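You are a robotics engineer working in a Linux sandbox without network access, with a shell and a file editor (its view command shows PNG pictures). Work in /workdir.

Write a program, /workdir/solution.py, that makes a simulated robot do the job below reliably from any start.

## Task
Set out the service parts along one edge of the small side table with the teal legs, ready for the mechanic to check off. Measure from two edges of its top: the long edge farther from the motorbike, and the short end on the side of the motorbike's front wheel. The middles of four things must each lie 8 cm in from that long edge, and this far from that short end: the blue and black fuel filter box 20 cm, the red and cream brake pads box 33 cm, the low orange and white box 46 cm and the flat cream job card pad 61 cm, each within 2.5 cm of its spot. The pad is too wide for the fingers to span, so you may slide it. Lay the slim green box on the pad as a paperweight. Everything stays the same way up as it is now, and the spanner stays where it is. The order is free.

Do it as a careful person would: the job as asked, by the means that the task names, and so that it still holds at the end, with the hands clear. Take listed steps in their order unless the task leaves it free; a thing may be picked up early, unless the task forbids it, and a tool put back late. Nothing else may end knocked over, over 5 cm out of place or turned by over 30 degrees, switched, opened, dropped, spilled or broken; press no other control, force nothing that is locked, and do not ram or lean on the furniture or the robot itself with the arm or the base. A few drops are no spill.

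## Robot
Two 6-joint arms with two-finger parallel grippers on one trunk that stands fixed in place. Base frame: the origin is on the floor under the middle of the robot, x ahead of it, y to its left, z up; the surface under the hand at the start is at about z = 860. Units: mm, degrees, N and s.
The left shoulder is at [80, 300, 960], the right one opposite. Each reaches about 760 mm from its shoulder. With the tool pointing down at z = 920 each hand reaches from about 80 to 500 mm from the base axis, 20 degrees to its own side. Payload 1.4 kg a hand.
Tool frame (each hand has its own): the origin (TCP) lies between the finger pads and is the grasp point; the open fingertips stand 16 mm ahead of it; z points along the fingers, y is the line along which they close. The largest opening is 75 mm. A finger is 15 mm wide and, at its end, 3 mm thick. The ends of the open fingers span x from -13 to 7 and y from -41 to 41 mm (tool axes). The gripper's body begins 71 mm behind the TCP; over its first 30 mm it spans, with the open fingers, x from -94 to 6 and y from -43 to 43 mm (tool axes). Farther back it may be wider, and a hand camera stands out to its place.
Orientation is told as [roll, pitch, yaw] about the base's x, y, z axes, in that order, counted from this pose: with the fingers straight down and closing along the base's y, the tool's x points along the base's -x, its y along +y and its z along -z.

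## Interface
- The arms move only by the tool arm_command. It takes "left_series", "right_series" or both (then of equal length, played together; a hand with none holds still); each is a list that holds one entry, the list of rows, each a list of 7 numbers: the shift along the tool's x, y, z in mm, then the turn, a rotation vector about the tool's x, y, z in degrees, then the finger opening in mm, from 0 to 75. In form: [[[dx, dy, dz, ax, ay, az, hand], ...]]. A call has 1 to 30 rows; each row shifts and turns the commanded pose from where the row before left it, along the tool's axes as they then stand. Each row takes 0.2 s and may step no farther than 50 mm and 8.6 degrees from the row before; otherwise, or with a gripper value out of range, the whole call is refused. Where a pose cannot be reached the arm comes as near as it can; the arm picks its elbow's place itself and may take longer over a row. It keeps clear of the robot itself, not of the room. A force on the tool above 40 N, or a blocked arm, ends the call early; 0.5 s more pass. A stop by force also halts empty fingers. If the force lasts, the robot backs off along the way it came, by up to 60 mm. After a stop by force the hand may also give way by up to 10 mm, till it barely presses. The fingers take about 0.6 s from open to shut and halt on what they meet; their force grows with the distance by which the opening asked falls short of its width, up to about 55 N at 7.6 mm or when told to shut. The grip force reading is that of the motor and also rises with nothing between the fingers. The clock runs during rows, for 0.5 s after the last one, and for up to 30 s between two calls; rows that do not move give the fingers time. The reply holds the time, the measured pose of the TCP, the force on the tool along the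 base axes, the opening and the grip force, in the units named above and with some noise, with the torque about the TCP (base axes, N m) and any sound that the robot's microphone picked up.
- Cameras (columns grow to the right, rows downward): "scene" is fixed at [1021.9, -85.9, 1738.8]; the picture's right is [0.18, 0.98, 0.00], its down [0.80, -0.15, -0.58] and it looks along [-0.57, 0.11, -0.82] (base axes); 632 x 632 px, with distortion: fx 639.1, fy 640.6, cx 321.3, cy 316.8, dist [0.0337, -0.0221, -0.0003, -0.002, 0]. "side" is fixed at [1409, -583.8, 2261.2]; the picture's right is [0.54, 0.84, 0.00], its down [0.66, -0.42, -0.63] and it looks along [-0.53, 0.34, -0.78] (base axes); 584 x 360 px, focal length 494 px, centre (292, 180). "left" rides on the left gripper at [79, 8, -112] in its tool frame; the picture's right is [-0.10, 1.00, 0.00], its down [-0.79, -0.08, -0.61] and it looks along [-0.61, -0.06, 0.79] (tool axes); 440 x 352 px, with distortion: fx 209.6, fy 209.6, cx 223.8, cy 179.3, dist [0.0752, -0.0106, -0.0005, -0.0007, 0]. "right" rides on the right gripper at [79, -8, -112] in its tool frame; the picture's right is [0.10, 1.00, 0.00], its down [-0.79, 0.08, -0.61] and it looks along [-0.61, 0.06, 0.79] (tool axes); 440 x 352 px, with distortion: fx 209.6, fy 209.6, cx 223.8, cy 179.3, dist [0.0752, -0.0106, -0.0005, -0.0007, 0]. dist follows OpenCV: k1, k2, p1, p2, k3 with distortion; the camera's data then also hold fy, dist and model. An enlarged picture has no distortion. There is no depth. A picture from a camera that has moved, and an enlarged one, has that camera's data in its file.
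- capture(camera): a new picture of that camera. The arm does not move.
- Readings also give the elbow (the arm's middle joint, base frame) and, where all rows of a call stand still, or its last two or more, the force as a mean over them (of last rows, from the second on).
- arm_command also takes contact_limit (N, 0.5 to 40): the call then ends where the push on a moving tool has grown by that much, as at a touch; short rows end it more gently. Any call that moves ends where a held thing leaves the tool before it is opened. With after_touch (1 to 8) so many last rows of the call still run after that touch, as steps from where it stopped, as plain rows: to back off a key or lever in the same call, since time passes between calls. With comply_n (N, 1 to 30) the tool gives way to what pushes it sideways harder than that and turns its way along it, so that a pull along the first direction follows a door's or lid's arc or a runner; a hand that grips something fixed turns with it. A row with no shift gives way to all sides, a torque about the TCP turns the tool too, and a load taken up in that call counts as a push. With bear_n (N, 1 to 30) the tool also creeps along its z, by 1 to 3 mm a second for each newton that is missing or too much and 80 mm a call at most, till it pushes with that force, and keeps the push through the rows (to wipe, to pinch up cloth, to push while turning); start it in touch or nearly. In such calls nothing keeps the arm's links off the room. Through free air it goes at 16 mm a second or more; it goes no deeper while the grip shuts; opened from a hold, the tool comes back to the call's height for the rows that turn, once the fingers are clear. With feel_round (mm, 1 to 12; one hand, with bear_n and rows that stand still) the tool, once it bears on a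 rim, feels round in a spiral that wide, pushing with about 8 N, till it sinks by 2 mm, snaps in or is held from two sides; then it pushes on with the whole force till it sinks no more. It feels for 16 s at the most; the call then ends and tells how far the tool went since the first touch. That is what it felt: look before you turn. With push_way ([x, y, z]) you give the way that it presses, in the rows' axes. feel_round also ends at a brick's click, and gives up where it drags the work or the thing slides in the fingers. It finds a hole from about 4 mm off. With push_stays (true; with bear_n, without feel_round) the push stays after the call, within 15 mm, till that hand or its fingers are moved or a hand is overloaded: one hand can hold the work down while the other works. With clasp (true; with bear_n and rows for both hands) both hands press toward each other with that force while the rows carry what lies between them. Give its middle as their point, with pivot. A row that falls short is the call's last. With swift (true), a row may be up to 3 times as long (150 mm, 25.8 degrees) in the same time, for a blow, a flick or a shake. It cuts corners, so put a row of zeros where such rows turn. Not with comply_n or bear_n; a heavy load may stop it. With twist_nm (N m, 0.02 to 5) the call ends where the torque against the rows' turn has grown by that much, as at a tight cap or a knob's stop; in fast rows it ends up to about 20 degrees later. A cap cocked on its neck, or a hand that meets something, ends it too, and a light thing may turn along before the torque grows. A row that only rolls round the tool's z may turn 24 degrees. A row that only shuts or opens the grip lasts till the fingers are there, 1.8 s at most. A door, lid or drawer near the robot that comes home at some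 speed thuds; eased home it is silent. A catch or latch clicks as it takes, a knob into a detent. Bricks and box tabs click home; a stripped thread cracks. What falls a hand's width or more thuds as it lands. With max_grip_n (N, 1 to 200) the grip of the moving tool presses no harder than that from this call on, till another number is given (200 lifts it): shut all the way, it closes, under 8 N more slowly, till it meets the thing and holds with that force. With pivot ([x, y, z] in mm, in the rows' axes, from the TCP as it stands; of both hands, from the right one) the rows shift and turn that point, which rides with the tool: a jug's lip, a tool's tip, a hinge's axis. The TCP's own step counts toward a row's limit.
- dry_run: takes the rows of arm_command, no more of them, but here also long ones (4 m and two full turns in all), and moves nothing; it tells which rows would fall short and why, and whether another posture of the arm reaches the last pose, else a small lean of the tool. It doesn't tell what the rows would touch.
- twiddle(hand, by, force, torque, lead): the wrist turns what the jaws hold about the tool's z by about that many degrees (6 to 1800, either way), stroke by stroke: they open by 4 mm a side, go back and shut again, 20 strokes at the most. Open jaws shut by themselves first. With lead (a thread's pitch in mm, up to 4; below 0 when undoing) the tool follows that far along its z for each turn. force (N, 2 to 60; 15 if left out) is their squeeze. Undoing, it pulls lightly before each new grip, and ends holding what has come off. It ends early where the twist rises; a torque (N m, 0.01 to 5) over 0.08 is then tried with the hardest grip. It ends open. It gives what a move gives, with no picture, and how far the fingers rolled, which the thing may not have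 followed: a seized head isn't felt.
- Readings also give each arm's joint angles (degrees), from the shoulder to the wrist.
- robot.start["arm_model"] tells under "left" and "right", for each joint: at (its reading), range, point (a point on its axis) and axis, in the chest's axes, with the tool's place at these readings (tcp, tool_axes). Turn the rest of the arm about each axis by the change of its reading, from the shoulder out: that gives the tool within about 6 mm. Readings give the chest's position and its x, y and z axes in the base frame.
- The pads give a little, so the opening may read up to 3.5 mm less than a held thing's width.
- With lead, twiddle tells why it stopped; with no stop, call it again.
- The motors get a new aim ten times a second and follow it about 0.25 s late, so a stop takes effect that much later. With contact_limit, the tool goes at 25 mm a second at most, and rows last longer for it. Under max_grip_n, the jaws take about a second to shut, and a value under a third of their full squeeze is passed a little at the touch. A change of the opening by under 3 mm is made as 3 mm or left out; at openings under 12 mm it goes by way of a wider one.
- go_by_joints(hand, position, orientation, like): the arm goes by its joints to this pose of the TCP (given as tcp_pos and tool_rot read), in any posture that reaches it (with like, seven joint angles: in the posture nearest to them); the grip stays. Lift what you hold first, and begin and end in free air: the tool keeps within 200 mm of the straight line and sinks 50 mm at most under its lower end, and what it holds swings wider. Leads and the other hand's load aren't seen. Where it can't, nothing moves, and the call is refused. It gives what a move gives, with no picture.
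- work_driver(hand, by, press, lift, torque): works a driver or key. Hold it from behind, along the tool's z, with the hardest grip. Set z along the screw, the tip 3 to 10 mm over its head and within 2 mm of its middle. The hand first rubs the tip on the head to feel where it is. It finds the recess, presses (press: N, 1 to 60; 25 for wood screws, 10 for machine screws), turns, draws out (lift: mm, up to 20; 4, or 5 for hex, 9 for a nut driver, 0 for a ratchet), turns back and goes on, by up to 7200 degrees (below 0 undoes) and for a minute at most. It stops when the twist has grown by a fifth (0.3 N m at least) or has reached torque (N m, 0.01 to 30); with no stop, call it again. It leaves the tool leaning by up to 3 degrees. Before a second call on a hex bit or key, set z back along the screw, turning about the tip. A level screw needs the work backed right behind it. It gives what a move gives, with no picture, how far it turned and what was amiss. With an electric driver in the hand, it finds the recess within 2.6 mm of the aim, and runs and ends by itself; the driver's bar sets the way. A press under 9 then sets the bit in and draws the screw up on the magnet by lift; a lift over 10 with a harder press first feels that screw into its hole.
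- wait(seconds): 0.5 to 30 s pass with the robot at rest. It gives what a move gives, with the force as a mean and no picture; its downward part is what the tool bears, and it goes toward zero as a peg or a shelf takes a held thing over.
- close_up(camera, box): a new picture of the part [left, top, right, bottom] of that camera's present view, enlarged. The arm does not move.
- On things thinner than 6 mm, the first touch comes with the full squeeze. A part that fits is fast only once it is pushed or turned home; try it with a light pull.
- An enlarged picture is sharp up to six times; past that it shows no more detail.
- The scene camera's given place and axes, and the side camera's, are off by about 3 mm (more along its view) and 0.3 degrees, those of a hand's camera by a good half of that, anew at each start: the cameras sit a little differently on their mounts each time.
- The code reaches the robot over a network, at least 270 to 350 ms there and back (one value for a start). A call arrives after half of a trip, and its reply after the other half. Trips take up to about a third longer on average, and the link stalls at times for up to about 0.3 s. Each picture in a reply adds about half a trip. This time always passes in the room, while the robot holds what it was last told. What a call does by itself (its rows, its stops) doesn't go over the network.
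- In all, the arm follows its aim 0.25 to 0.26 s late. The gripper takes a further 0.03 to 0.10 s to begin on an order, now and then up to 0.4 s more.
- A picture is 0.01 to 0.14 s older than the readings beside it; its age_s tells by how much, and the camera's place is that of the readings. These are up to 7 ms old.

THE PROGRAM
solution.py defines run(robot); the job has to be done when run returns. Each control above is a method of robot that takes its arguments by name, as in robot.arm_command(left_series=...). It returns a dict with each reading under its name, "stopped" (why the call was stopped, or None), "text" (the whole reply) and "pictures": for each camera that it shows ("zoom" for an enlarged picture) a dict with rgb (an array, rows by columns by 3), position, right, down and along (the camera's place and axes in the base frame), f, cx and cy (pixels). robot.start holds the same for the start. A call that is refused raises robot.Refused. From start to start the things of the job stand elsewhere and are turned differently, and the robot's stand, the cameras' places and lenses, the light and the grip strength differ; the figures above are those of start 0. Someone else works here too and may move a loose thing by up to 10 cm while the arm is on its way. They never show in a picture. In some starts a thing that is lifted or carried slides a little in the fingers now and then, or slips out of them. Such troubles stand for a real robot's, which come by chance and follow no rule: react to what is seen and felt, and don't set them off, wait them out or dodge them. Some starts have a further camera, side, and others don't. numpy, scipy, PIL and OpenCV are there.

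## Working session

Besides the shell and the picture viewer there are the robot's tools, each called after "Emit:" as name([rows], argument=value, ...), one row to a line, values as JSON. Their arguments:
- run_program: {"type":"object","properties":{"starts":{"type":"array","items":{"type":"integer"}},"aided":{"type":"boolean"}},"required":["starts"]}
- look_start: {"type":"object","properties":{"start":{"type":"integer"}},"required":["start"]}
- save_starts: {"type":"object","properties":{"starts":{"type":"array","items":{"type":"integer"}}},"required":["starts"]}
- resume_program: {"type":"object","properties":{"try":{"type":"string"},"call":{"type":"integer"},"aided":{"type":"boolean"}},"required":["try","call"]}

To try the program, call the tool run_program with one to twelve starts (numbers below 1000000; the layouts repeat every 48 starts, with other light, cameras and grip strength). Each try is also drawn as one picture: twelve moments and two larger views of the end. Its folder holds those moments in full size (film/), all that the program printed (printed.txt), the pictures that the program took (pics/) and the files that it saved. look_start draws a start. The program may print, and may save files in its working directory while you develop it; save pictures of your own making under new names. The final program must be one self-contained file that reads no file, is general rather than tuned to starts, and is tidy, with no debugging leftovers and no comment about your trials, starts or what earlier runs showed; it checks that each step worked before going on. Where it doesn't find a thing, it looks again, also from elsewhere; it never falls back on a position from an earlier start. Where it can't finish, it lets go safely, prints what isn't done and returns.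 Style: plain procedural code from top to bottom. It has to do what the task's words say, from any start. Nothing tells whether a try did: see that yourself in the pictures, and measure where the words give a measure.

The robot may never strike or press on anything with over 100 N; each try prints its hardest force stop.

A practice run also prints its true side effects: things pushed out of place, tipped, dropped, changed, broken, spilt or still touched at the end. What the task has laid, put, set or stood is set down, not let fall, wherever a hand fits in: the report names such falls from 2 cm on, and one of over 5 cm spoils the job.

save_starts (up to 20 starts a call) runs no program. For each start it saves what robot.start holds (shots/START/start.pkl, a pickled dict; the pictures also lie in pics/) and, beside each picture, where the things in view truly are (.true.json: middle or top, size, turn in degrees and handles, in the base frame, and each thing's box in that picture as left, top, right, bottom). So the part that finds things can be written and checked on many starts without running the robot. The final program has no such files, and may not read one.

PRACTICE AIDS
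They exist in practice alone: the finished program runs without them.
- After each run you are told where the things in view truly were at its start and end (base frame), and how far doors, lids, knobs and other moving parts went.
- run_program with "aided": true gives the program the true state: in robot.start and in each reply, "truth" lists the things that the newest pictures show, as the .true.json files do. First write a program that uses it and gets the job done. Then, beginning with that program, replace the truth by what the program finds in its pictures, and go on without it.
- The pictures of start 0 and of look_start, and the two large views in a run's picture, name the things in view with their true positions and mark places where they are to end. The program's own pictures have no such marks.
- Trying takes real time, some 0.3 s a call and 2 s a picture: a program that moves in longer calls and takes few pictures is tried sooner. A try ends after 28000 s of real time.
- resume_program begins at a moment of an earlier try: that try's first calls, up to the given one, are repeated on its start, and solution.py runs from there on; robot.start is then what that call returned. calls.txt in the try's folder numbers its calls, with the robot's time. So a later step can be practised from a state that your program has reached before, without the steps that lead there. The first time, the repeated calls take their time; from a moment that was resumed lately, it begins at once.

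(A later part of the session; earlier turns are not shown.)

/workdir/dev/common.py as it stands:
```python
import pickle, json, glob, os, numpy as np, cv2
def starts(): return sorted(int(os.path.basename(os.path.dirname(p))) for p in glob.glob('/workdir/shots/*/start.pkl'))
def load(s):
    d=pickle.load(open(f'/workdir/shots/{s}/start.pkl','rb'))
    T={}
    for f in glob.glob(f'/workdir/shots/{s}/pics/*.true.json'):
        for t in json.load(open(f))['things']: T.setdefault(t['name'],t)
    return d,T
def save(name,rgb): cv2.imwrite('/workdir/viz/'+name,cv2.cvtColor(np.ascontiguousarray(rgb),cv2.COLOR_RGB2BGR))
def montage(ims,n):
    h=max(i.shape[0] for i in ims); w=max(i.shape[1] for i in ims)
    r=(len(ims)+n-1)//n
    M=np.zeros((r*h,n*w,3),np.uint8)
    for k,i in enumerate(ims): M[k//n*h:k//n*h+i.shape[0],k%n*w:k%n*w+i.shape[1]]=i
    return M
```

View /workdir/viz/m0.png

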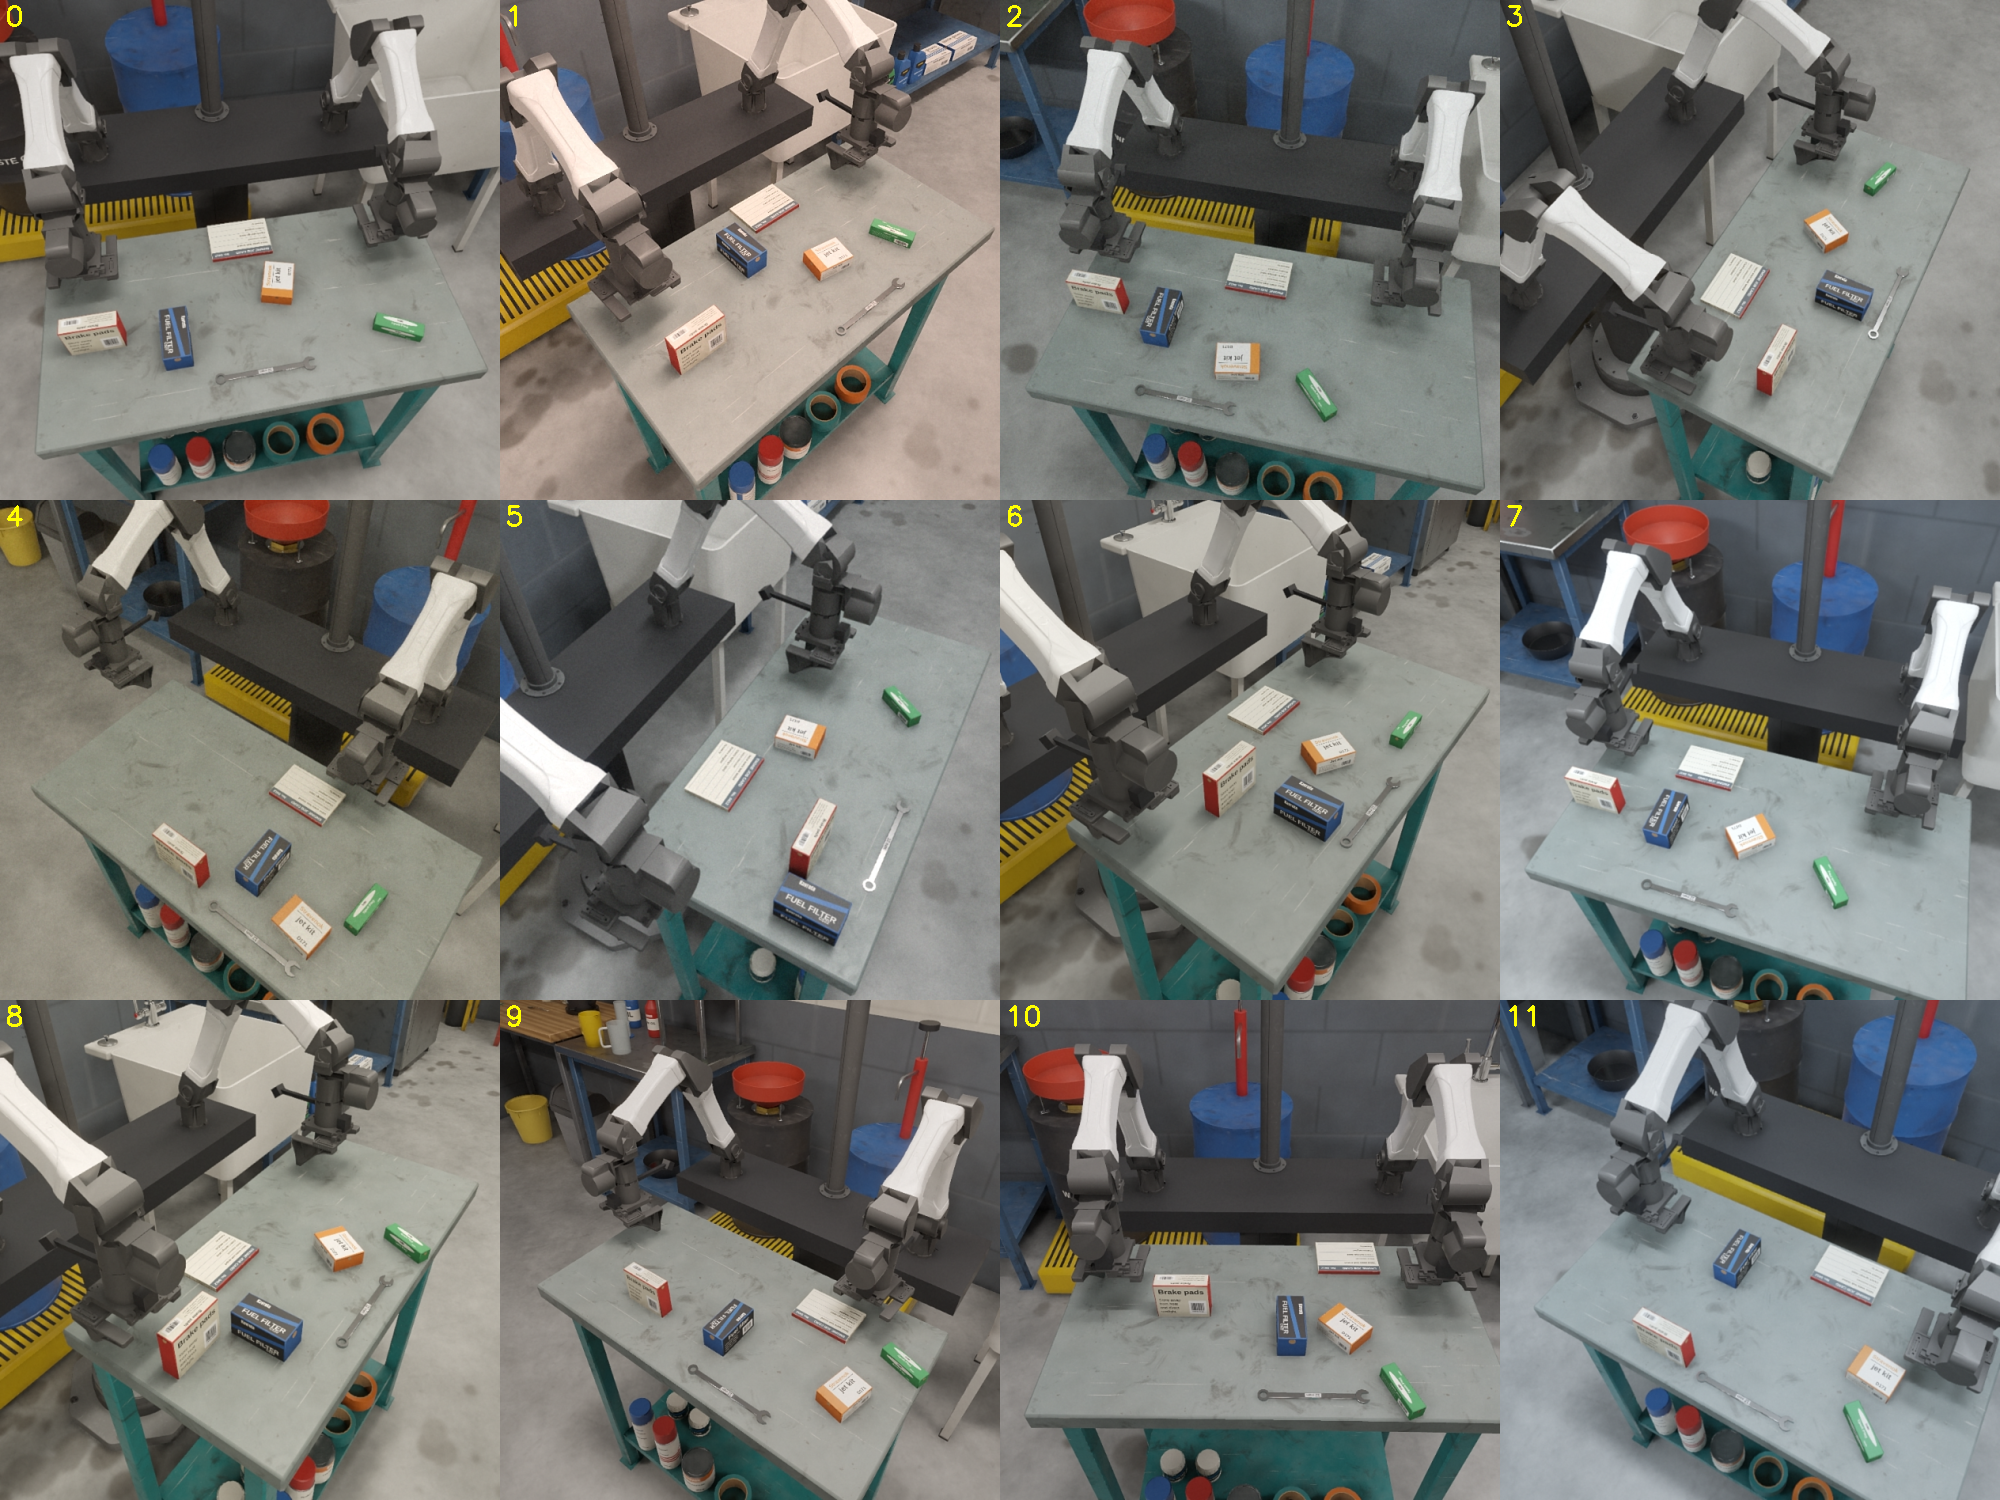

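View /workdir/viz/m1.png

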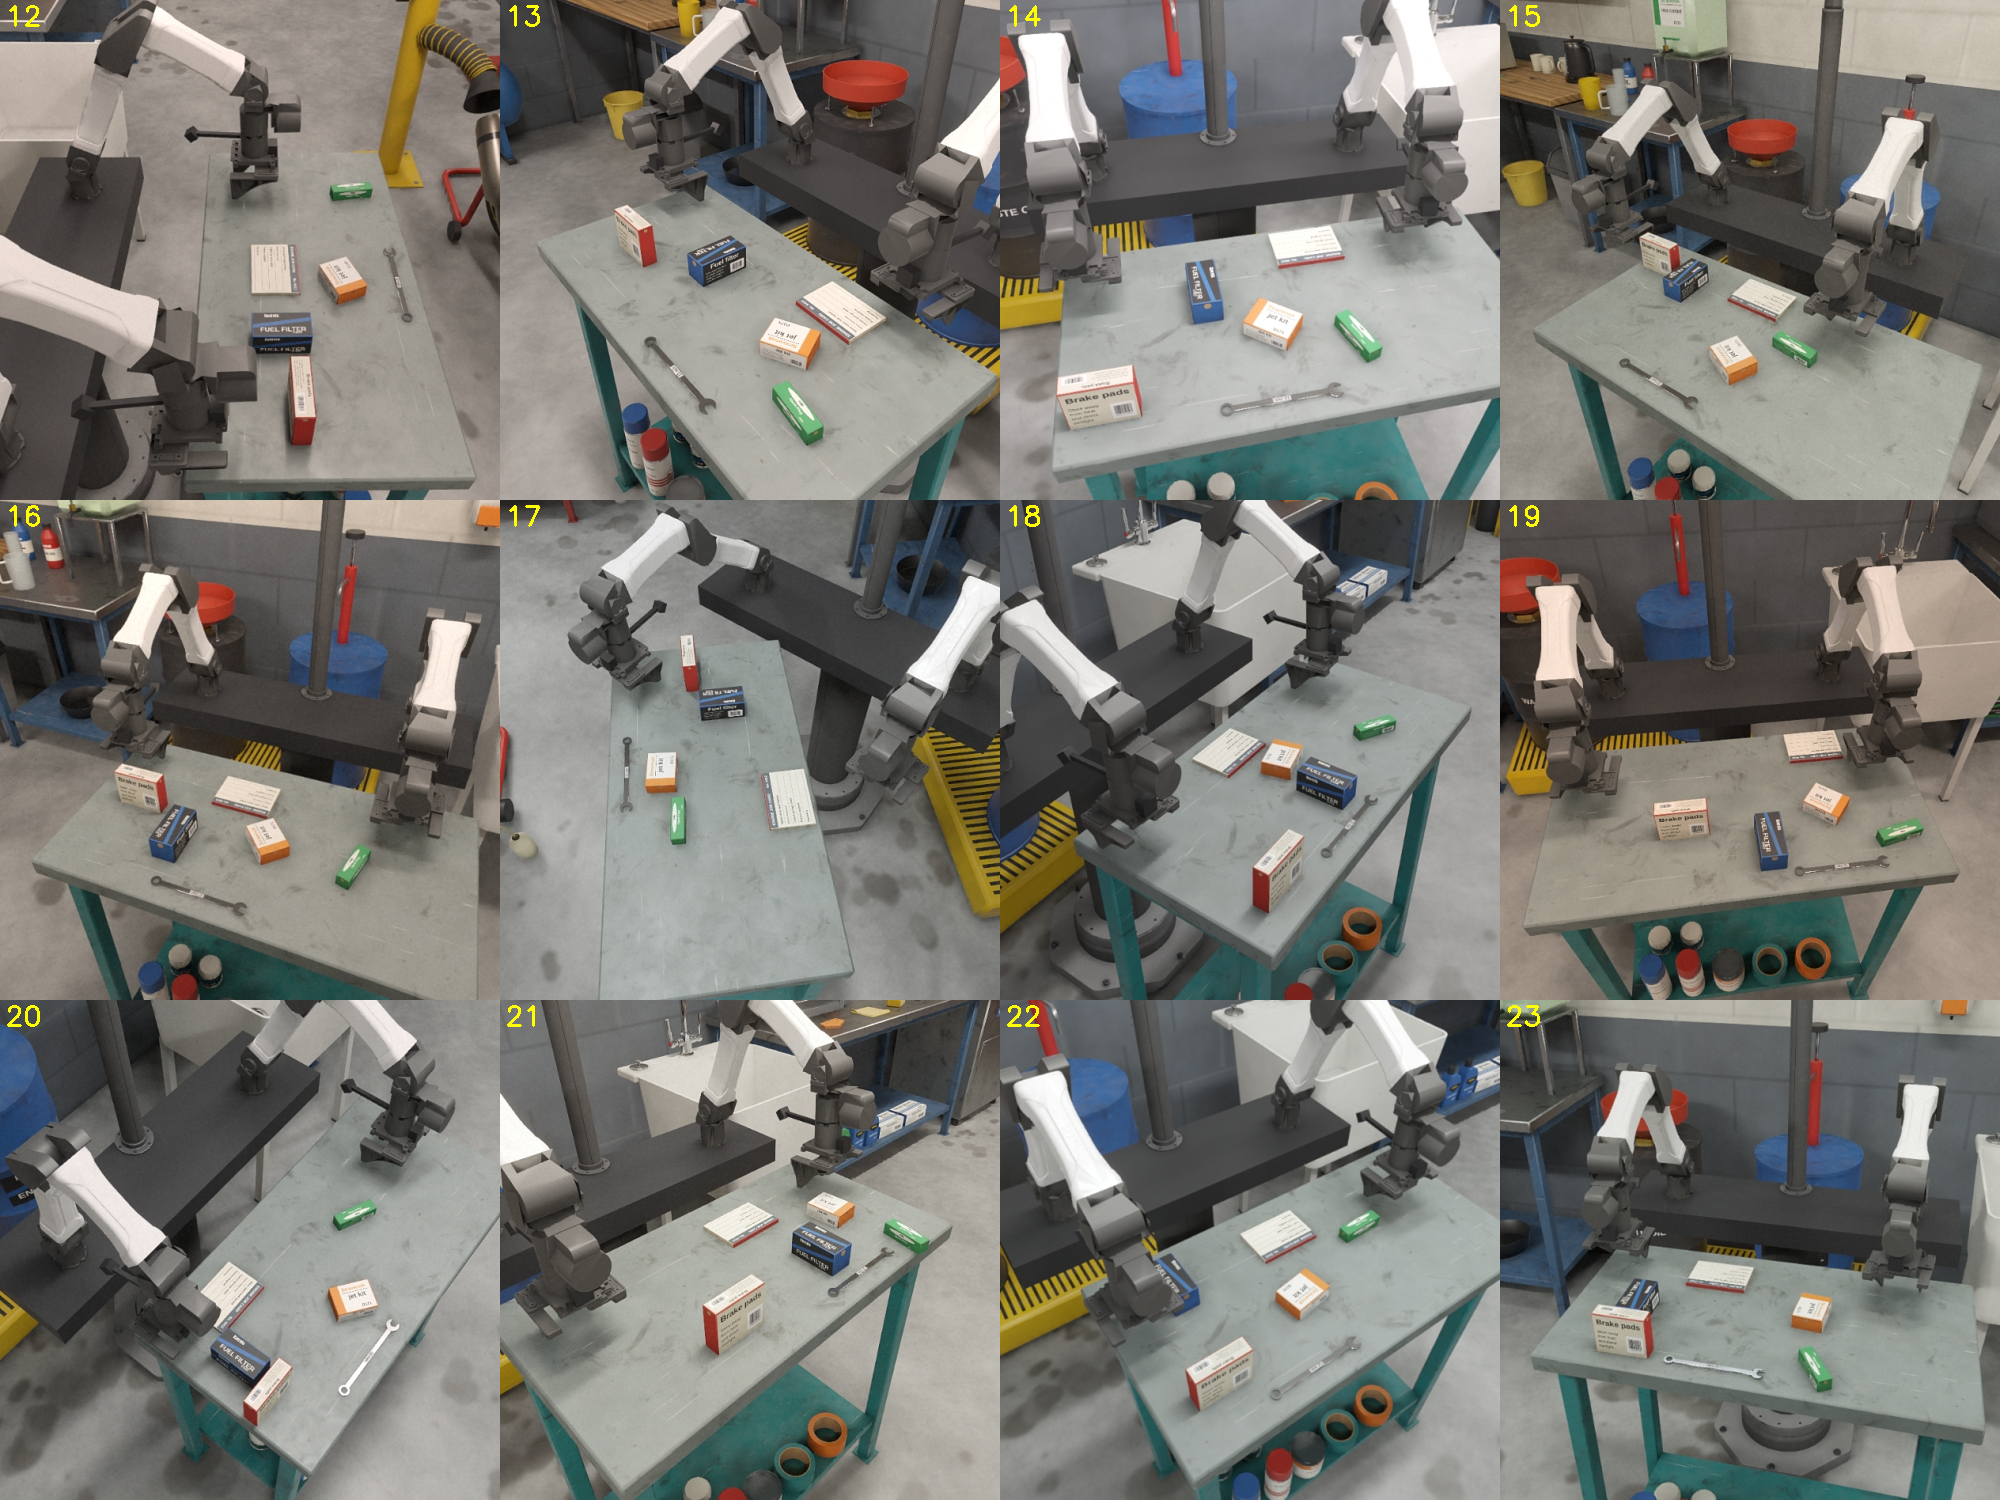

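View /workdir/viz/m2.png

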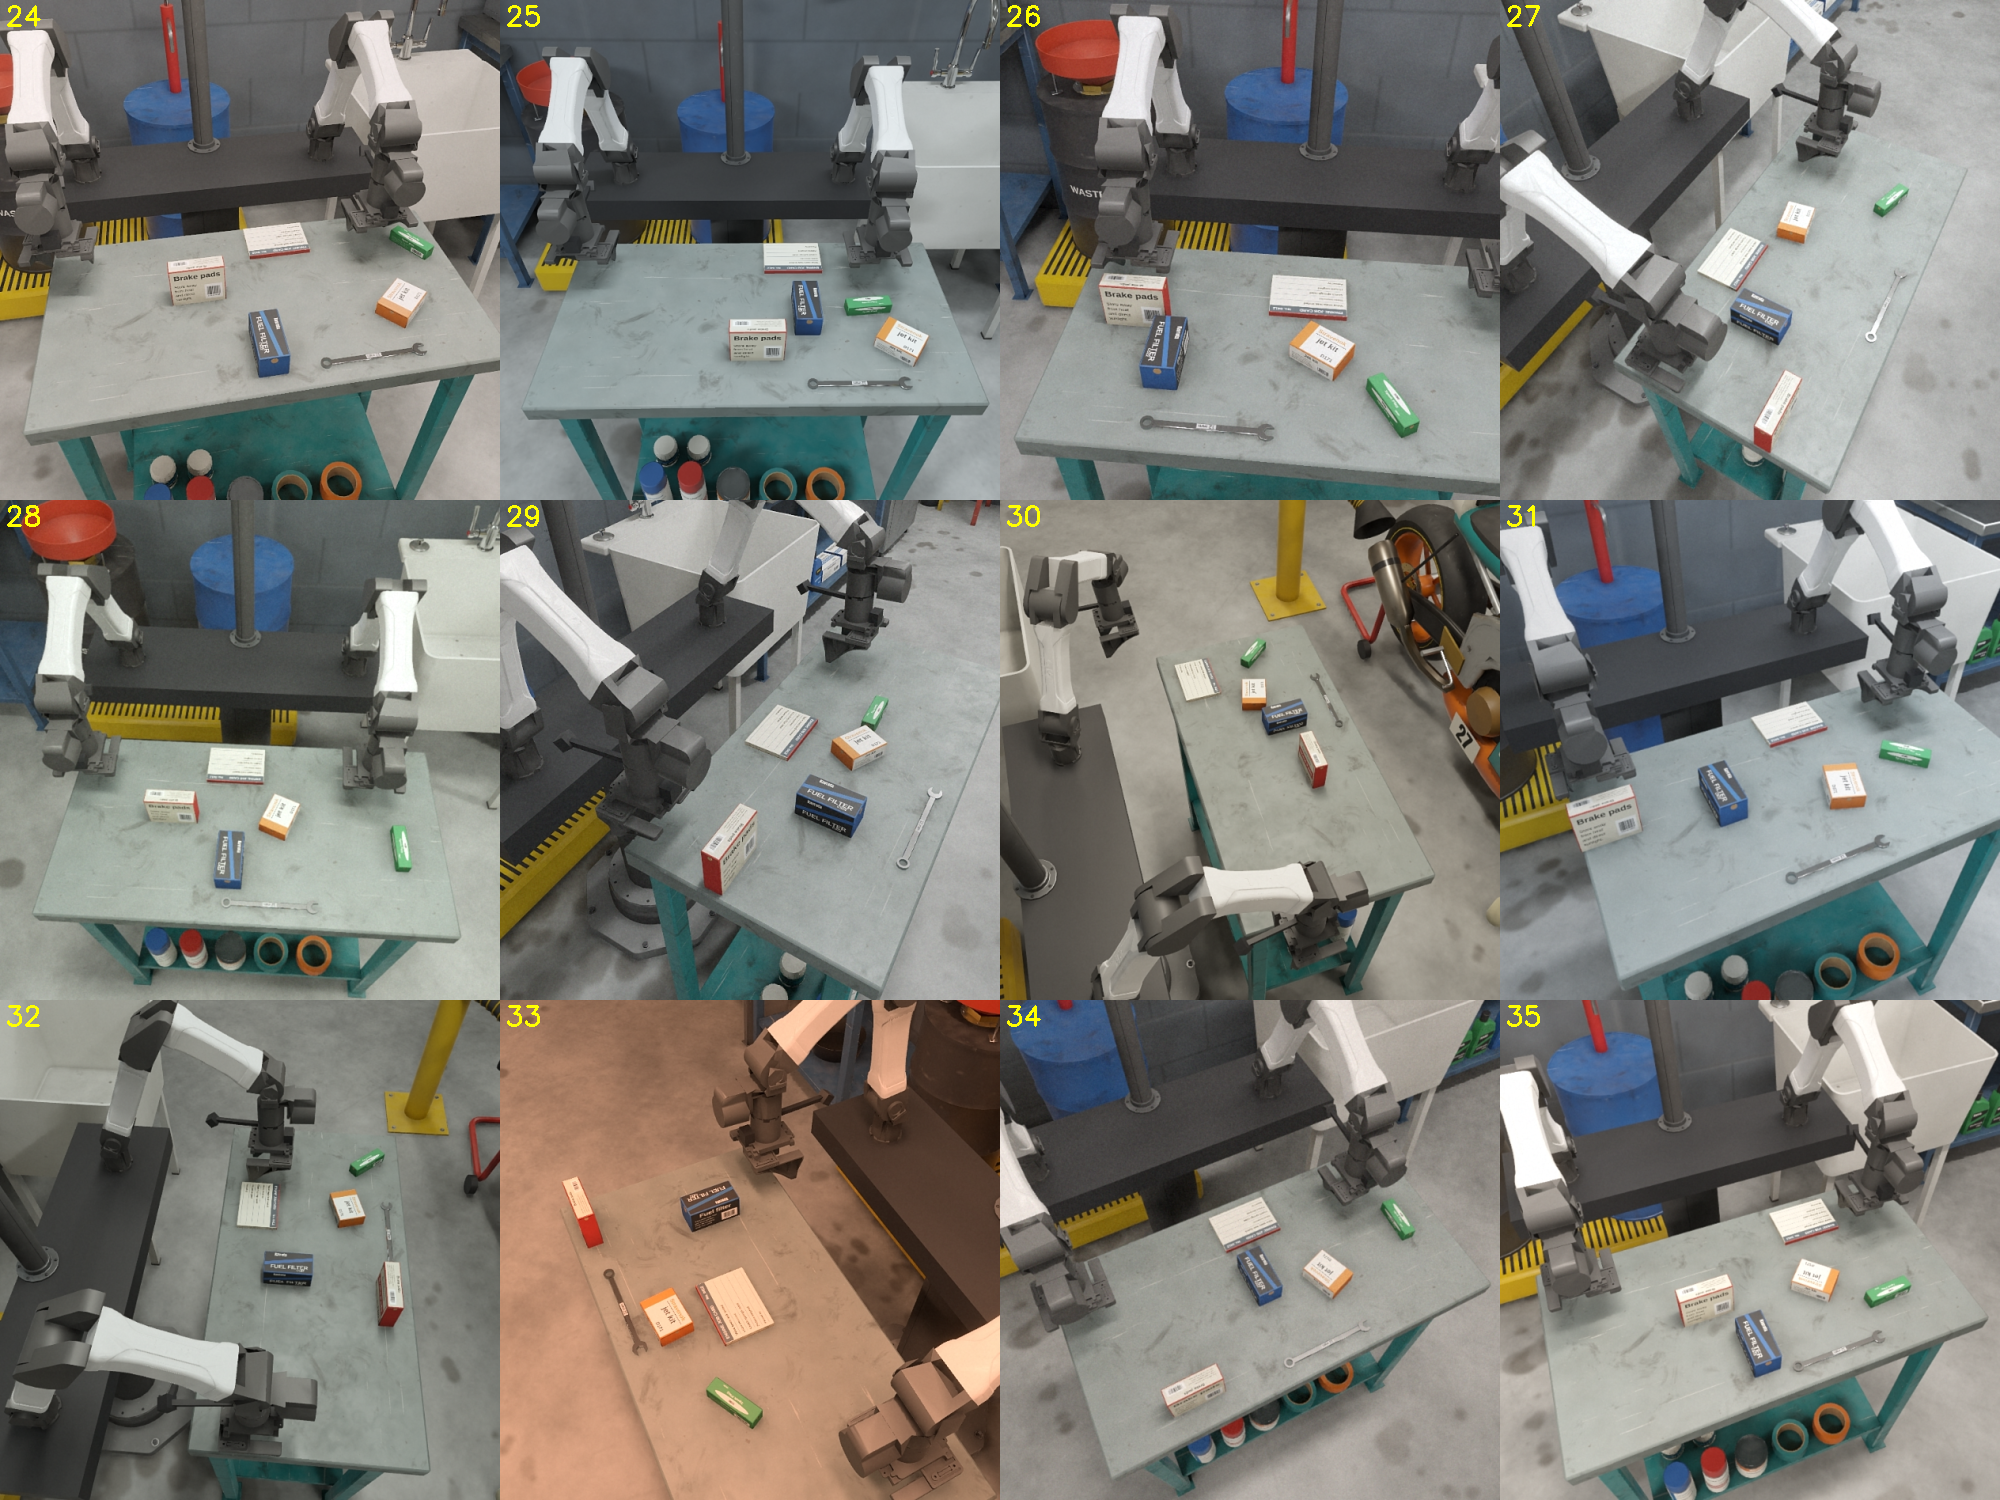

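```bash
cd /workdir/dev; python3 - <<'E'
from common import *
ims=[]
for s in [1,4,12,17,30,33]:
    d,T=load(s)
    for c in ['left','right','side']:
        ims.append(d['pictures'][c]['rgb'])
save('h.png',montage(ims,3))
for s in starts():
    d,T=load(s)
    print(s,d['left_tcp_pos'],d['left_tool_rot'],d['right_tcp_pos'],d['right_tool_rot'],d['pictures']['left']['f'],d['pictures']['left']['rgb'].shape, d['pictures']['side']['position'] if 'side' in d['pictures'] else None)
E
```

```text
0 [399.7, 298.8, 885.7] [0.2, -0.6, -0.6] [396.9, -302.8, 885.0] [-0.4, 0.0, 0.0] 209.6 (352, 440, 3) [1409.  -583.8 2261.2]
1 [395.4, 299.7, 889.2] [0.3, 0.3, -0.5] [397.7, -300.1, 885.5] [-0.5, -0.2, 0.5] 209.6 (352, 440, 3) [1410.4   66.2 1846.7]
2 [398.6, 299.6, 886.8] [0.4, -0.4, -0.6] [399.0, -299.7, 885.5] [-0.3, -0.5, 0.5] 209.6 (352, 440, 3) [1018.9 -881.2 2286.6]
3 [396.4, 302.5, 886.6] [0.3, 0.1, 0.0] [397.0, -300.6, 885.3] [0.5, -0.1, 0.2] 209.6 (352, 440, 3) [ 229.9 -525.7 1712.8]
4 [307.6, 298.0, 884.6] [-0.5, -0.5, -0.5] [396.7, -299.4, 884.2] [0.4, 0.1, 0.2] 209.6 (352, 440, 3) [ 826.4 -375.1 1674.3]
5 [397.3, 303.0, 886.3] [0.4, -0.2, 0.0] [397.5, -303.0, 885.0] [-0.4, -0.1, -0.1] 209.6 (352, 440, 3) [ 969.9  350.8 1692.7]
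6 [397.2, 302.7, 886.5] [0.4, -0.1, -0.1] [397.6, -300.2, 885.7] [0.4, -0.2, 0.1] 209.6 (352, 440, 3) [1005.5  451.1 1637.2]
7 [397.6, 299.1, 886.0] [-0.2, -0.2, -0.4] [398.4, -302.0, 884.9] [-0.2, -0.3, 0.0] 209.6 (352, 440, 3) [ 291.8  601.6 1717.5]
8 [397.0, 303.2, 887.0] [0.4, 0.0, 0.0] [398.1, -300.0, 885.6] [-0.4, -0.3, 0.5] 209.6 (352, 440, 3) [1008.1  147.  1741.7]
9 [306.1, 299.8, 885.2] [-0.4, -0.1, 0.0] [397.1, -301.5, 885.3] [0.5, -0.1, -0.1] 209.6 (352, 440, 3) [1009.9 -318.6 1621.2]
10 [397.2, 303.0, 886.3] [0.5, -0.1, 0.0] [394.5, -301.0, 885.0] [0.2, 0.6, 0.1] 209.6 (352, 440, 3) [1565.2 -525.9 2097.4]
11 [399.4, 301.5, 885.7] [0.3, -0.5, -0.2] [396.0, -303.2, 884.7] [-0.5, 0.2, 0.0] 209.6 (352, 440, 3) [1326.9 -400.  1790.5]
12 [397.4, 299.4, 884.5] [0.2, 0.0, -0.5] [305.4, -301.6, 884.3] [-0.1, 0.0, 0.0] 209.6 (352, 440, 3) [1082.6 -625.2 1894.8]
13 [305.3, 301.1, 885.7] [0.4, 0.0, -0.4] [397.6, -300.2, 884.9] [0.4, -0.1, 0.1] 209.6 (352, 440, 3) [1293.4 -664.4 1649.6]
14 [394.4, 300.1, 891.5] [0.5, 0.6, -0.5] [398.6, -300.7, 885.6] [0.3, -0.5, 0.1] 209.6 (352, 440, 3) [ 590.3  615.8 1723.4]
15 [393.8, 301.0, 891.9] [0.3, 0.8, -0.3] [398.7, -300.9, 885.7] [0.2, -0.5, 0.0] 209.6 (352, 440, 3) [1081.  -321.7 1494. ]
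16 [397.5, 302.1, 885.4] [0.3, -0.3, -0.2] [397.7, -299.6, 885.5] [-0.5, -0.2, 0.5] 209.6 (352, 440, 3) [1131.7 -790.2 1690.6]
17 [396.7, 299.8, 884.7] [0.4, 0.0, -0.5] [498.1, -299.4, 888.9] [-0.2, -0.8, 0.4] 209.6 (352, 440, 3) [1201.8 -314.1 1543.9]
18 [393.9, 301.6, 891.3] [0.3, 0.7, -0.2] [397.6, -303.0, 885.4] [-0.4, -0.2, 0.0] 209.6 (352, 440, 3) [1064.   -64.3 1697.6]
19 [396.5, 302.5, 886.4] [0.3, 0.1, 0.0] [397.3, -300.8, 885.3] [-0.3, -0.2, 0.3] 209.6 (352, 440, 3) [1648.   -86.1 2129.1]
20 [396.8, 300.7, 885.3] [-0.5, 0.0, 0.0] [306.6, -300.3, 884.7] [0.4, -0.3, 0.0] 209.6 (352, 440, 3) [ 861.   307.4 1751. ]
21 [393.6, 302.5, 890.7] [0.2, 0.8, 0.0] [398.4, -301.3, 884.9] [0.1, -0.3, 0.0] 209.6 (352, 440, 3) [ 180.6 -773.2 1992.3]
22 [397.5, 299.7, 885.2] [0.4, -0.1, -0.6] [397.3, -302.1, 885.0] [-0.2, -0.1, 0.0] 209.6 (352, 440, 3) [1500.2 -310.9 2226.3]
23 [397.1, 299.7, 886.7] [0.5, -0.1, -0.6] [400.0, -299.7, 885.9] [-0.4, -0.8, 0.6] 209.6 (352, 440, 3) [1061.6 -358.  1578. ]
24 [397.6, 302.8, 894.1] [0.3, -0.2, -0.1] [402.0, -302.7, 890.6] [-0.3, -0.9, 0.1] 209.6 (352, 440, 3) [1032.7 -809.3 1761. ]
25 [398.0, 302.6, 885.8] [0.3, -0.3, 0.0] [396.1, -300.5, 885.0] [0.4, 0.1, 0.1] 209.6 (352, 440, 3) [ 698.2 -630.1 1600.4]
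26 [398.2, 300.4, 885.7] [-0.1, -0.3, -0.1] [397.7, -299.6, 885.2] [-0.3, -0.2, 0.6] 209.6 (352, 440, 3) [1140.4  629.3 1885.3]
27 [397.6, 302.4, 886.9] [0.4, -0.2, -0.1] [398.1, -297.7, 885.6] [0.4, -0.4, 0.5] 209.6 (352, 440, 3) [ 630.1  620.3 1685.8]
28 [398.9, 300.7, 886.0] [-0.4, -0.5, 0.0] [397.6, -303.4, 884.8] [-0.5, -0.1, -0.1] 209.6 (352, 440, 3) [ 688.7 -459.7 1757.9]
29 [394.1, 300.9, 888.4] [0.4, 0.6, -0.3] [308.0, -300.0, 884.2] [-0.4, -0.6, 0.1] 209.6 (352, 440, 3) [ 890.2  501.8 1660. ]
30 [203.9, 622.1, 883.8] [0.4, 0.3, 0.1] [397.0, -298.8, 884.5] [0.4, 0.0, 0.2] 209.6 (352, 440, 3) [ 945.1 -231.2 1788.9]
31 [399.1, 298.9, 886.3] [0.3, -0.5, -0.7] [394.2, -300.5, 885.6] [0.3, 0.6, 0.1] 209.6 (352, 440, 3) [1665.1  -66.9 2134.2]
32 [393.7, 297.2, 888.1] [-0.4, 0.9, -0.6] [398.3, -297.3, 885.4] [0.4, -0.4, 0.6] 209.6 (352, 440, 3) [1166.6   73.7 1599.6]
33 [398.7, 299.5, 884.7] [0.3, -0.4, -0.5] [305.9, -300.2, 884.1] [0.4, -0.1, 0.0] 209.6 (352, 440, 3) [ 775.1 -467.9 1746.7]
34 [398.6, 302.6, 887.0] [0.3, -0.4, -0.1] [398.5, -297.1, 885.5] [0.4, -0.4, 0.5] 209.6 (352, 440, 3) [ 211.6 -448.6 1773.5]
35 [397.5, 297.7, 886.2] [-0.4, -0.1, -0.5] [397.7, -303.2, 885.2] [-0.4, -0.2, 0.0] 209.6 (352, 440, 3) [ 901.   542.5 1617.3]
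37 [398.0, 301.4, 886.0] [0.4, -0.3, -0.2] [397.6, -302.4, 885.0] [-0.3, -0.1, 0.0] 209.6 (352, 440, 3) [ 946.7 -302.6 1707.6]
38 [398.9, 297.6, 885.5] [-0.3, -0.6, -0.5] [303.0, -300.3, 884.5] [-0.5, 0.6, 0.2] 209.6 (352, 440, 3) [ 572.7 -640.3 1625.6]
39 [397.4, 301.1, 886.5] [-0.4, -0.1, 0.1] [398.2, -300.5, 885.5] [0.4, -0.4, -0.3] 209.6 (352, 440, 3) [ 725.3  697.5 1617.6]
```

View /workdir/viz/h.png

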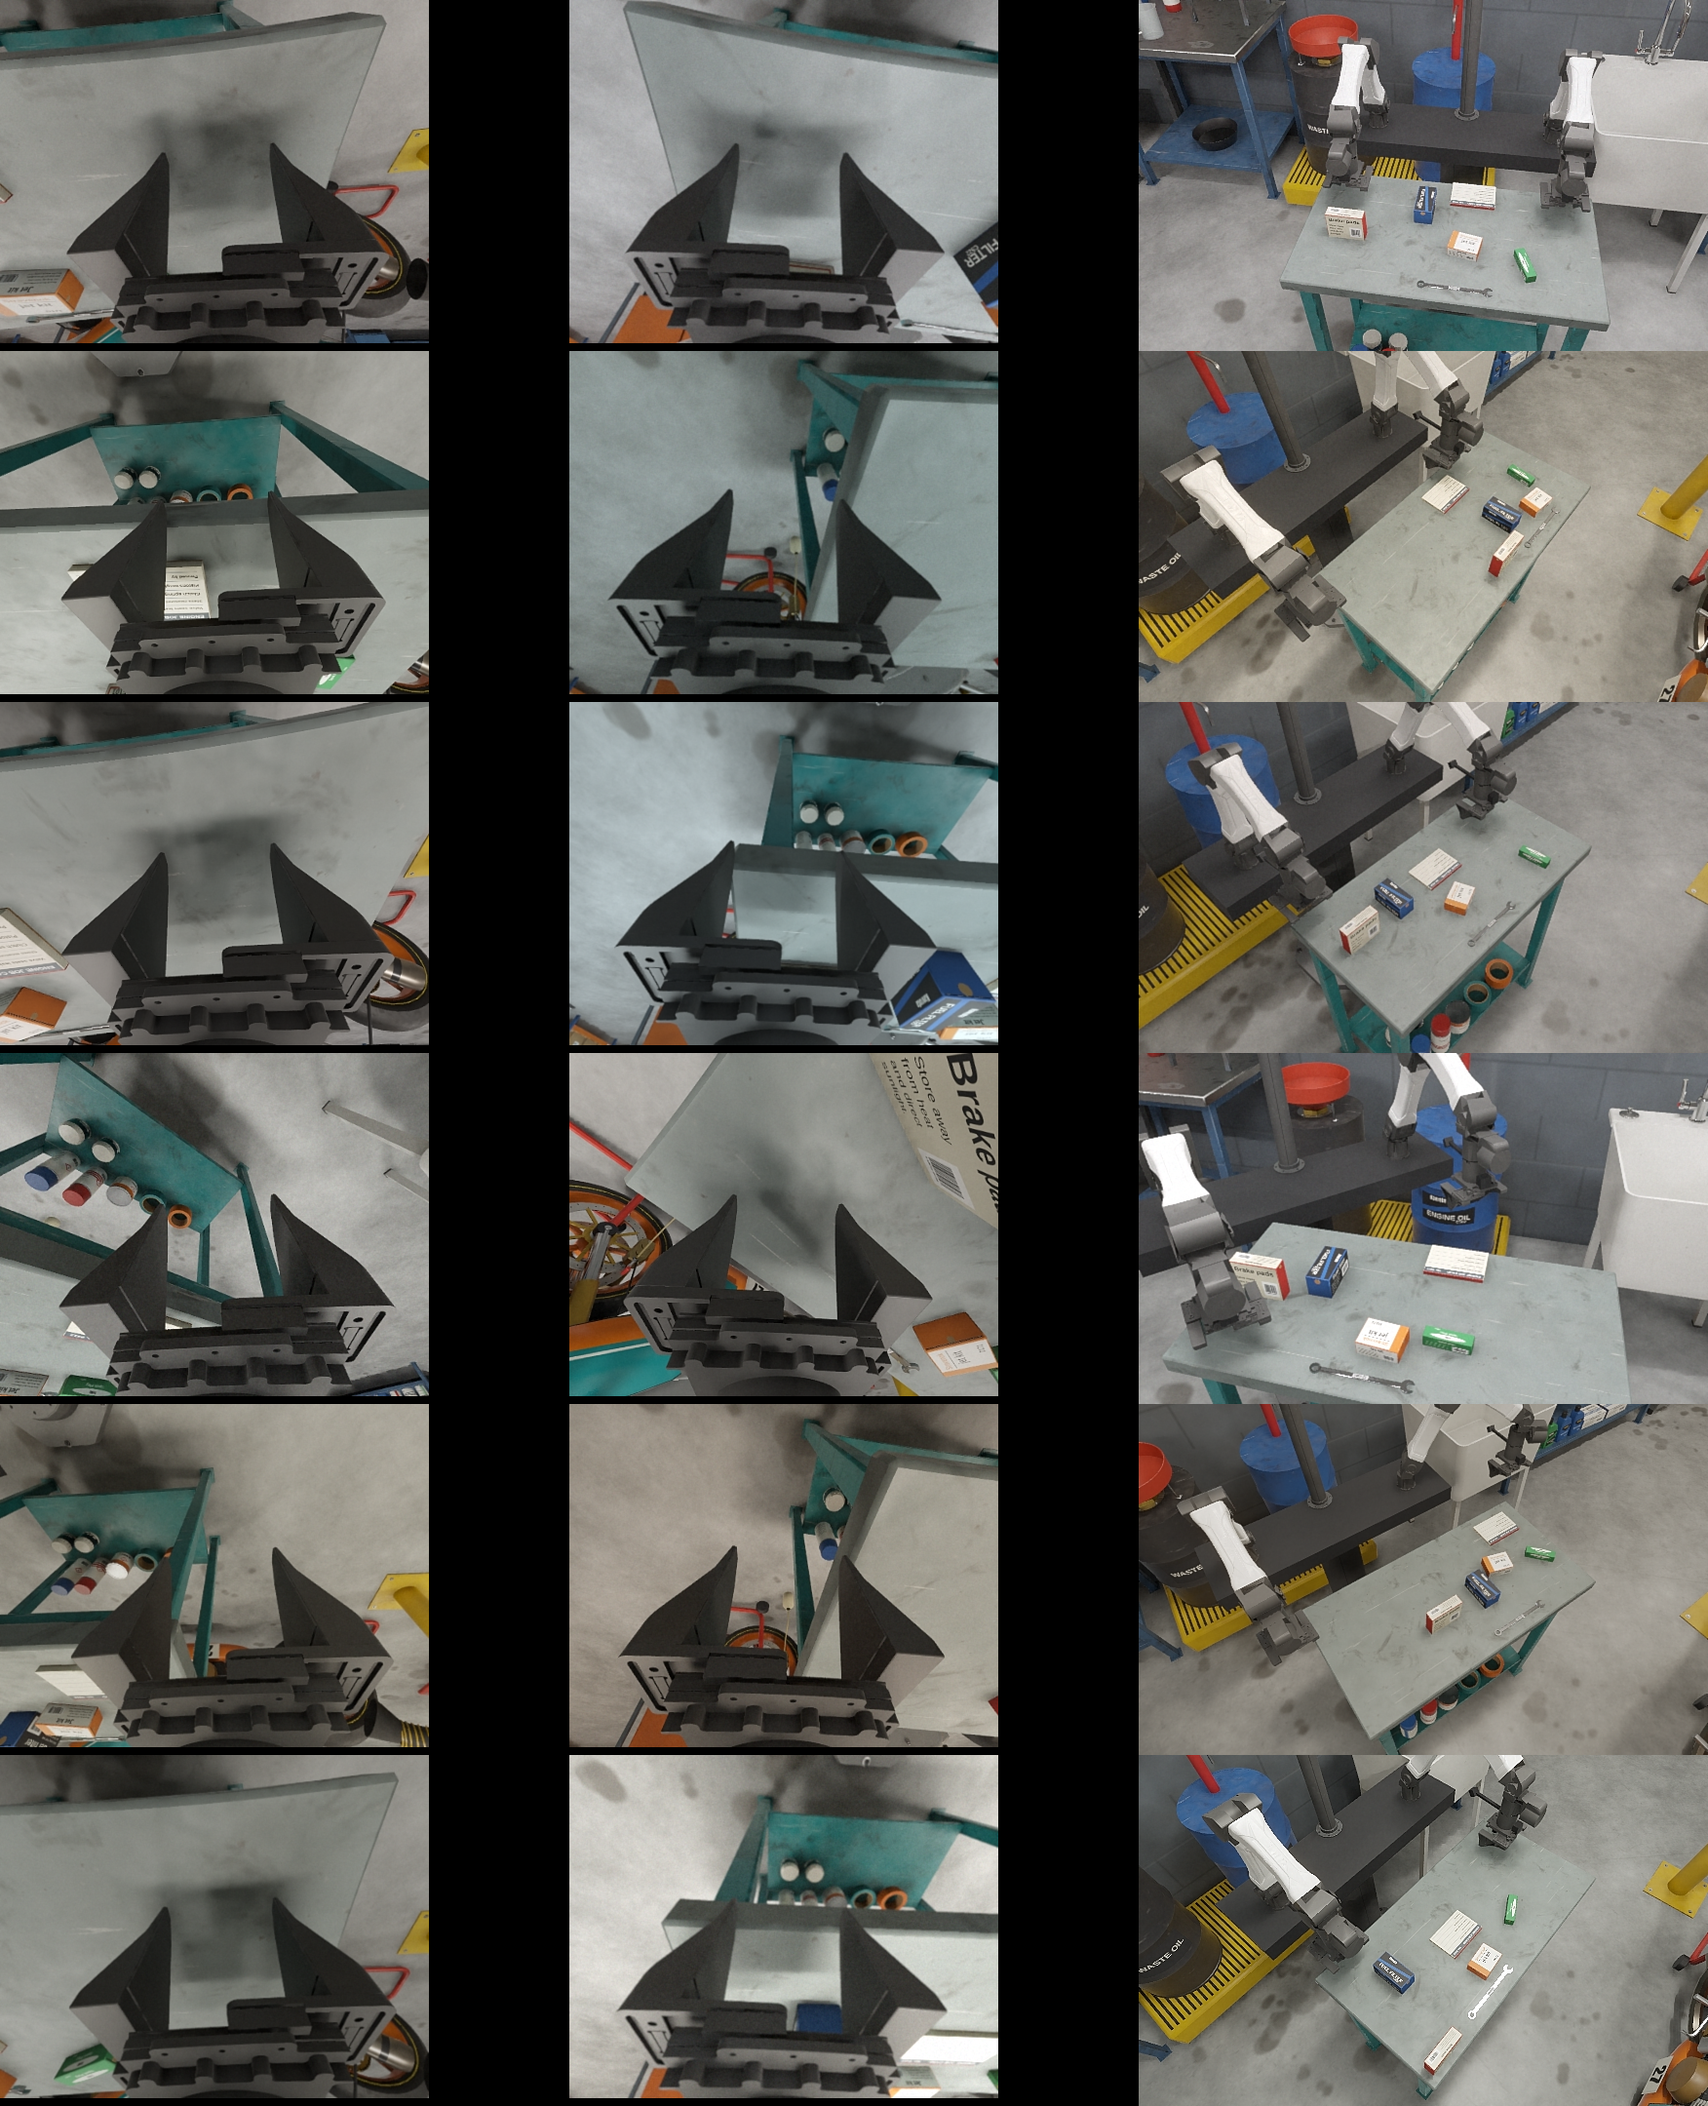

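```bash
cd /workdir/dev; cat > kin.py <<'E'
import numpy as np
from scipy.spatial.transform import Rotation as Rot
DOWN=np.diag([-1.0,1.0,-1.0])
def rot_of(rpy): return Rot.from_euler('xyz',rpy,degrees=True).as_matrix()@DOWN
def rpy_of(R): return Rot.from_matrix(R@DOWN).as_euler('xyz',degrees=True)
def fk_model(m,q):
    R=np.eye(3); t=np.zeros(3)
    for a,p,d in zip(m['axis'],m['point'],np.array(q)-m['at']):
        a=np.array(a,float)
        if not a.any(): continue
        Q=Rot.from_rotvec(a/np.linalg.norm(a)*np.radians(d)).as_matrix(); p=np.array(p)
        t=R@(p-Q@p)+t; R=R@Q
    return R@np.array(m['tcp'])+t, R@np.array(m['tool_axes']).T
E
python3 - <<'E'
from common import *
from kin import *
np.set_printoptions(precision=2,suppress=True)
for s in [0,1,4,30]:
    d,T=load(s)
    for h in ['left','right']:
        m=d['arm_model'][h]
        P=np.array(m['point']);A=np.array(m['axis']); R=np.array(m['tool_axes']).T
        print(s,h,m['at'],np.linalg.norm(P[3]-P[1]),np.linalg.norm(P[4]-P[3]),(P[4]-m['tcp'])@R,(P[5]-m['tcp'])@R,(P[6]-m['tcp'])@R, np.abs(R-rot_of(d[h+'_tool_rot'])).max())
        u=P[3]-P[1];v=P[4]-P[3]
        print('   ',np.degrees(np.arctan2(np.hypot(*u[:2]),u[2])),np.degrees(np.arctan2(np.hypot(*v[:2]),v[2]))-m['at'][1]-m['at'][3])
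        p=d['pictures'][h]; Rt=rot_of(d[h+'_tool_rot'])
        print('   cam',(p['position']-d[h+'_tcp_pos'])@Rt,p['right']@Rt,p['down']@Rt,p['along']@Rt)
E
```

```text
0 left [0.29, 26.68, 0.0, 93.07, 59.63, 90.17, -0.32] 263.9913256150664 252.2656139865281 [ -44.03    0.26 -240.22] [ -83.53    0.26 -166.29] [ -44.04    0.04 -131.02] 0.0004923005044705428
    26.672113998174712 -13.757992363106581
   cam [  79.31    8.15 -112.51] [-0.1  1.   0. ] [-0.79 -0.08 -0.61] [-0.61 -0.06  0.79]
0 right [-0.25, 26.73, 0.0, 93.27, 60.02, 90.44, -0.24] 263.9916286551526 252.2540187985119 [ -44.03   -0.54 -240.32] [ -83.55   -0.16 -166.33] [ -44.06    0.   -131.02] 0.0007187397020384477
    26.720554363674374 -13.770816978636503
   cam [  79.1    -8.38 -112.14] [0.1 1.  0. ] [-0.79  0.08 -0.61] [-0.61  0.06  0.79]
1 left [0.25, 26.46, 0.0, 92.72, 61.12, 90.34, -0.23] 263.94639607314207 252.26266073281636 [ -44.04    0.4  -240.35] [ -83.53    0.2  -166.36] [ -44.02    0.05 -131.04] 0.0007185443401283671
    26.458471424581862 -13.77761886381461
   cam [  79.06    7.51 -113.25] [-0.1  1.  -0. ] [-0.79 -0.08 -0.61] [-0.61 -0.06  0.79]
1 right [0.24, 26.65, 0.0, 93.25, 59.86, 90.47, -0.3] 264.03562259664886 252.23899381340703 [ -44.02   -0.48 -240.33] [ -83.51   -0.15 -166.26] [ -44.06    0.01 -131.03] 0.0008042569149729253
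    26.642892457362034 -13.764431727448653
   cam [  79.27   -7.28 -112.02] [ 0.1  1.  -0. ] [-0.79  0.08 -0.61] [-0.61  0.06  0.79]
4 left [0.23, 7.9, 0.0, 118.28, 53.31, 89.53, -0.28] 264.007537771178 252.17228237853575 [ -43.93   -0.68 -240.32] [ -83.47    0.18 -166.27] [ -43.96   -0.08 -131.02] 0.0006262032186417563
    7.903101361932285 -13.754288675850262
   cam [  78.9     7.72 -112.86] [-0.1  1.  -0. ] [-0.79 -0.08 -0.61] [-0.61 -0.06  0.79]
4 right [-0.07, 26.77, 0.0, 93.38, 59.93, 89.57, -0.3] 263.9918748749665 252.22866609487508 [ -44.01    0.63 -240.37] [ -83.5    -0.19 -166.32] [ -44.04    0.01 -131.06] 0.0005453283658983089
    26.76888895376411 -13.777136638645018
   cam [  78.73   -8.54 -112.33] [ 0.1  1.  -0. ] [-0.79  0.07 -0.61] [-0.61  0.06  0.79]
30 left [-59.56, 24.98, 0.0, 96.2, 58.61, 90.5, -59.43] 264.0073673214443 252.18844144805684 [ -43.45    0.31 -240.37] [ -64.04   34.01 -166.33] [ -43.97   -0.01 -131.06] 0.00051883539942726
    24.98558302930669 -13.759673511321083
   cam [  78.68    8.02 -112.94] [-0.1  1.  -0. ] [-0.79 -0.08 -0.61] [-0.61 -0.06  0.79]
30 right [0.05, 26.75, 0.0, 93.33, 59.9, 89.64, -0.18] 263.9468507105171 252.24024262595367 [ -44.02    0.56 -240.39] [ -83.58   -0.07 -166.37] [ -44.06    0.06 -131.09] 0.0005812602979615514
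    26.74950800539789 -13.778920532195926
   cam [  79.23   -8.34 -112.26] [ 0.1  1.  -0. ] [-0.79  0.08 -0.61] [-0.61  0.06  0.79]
```

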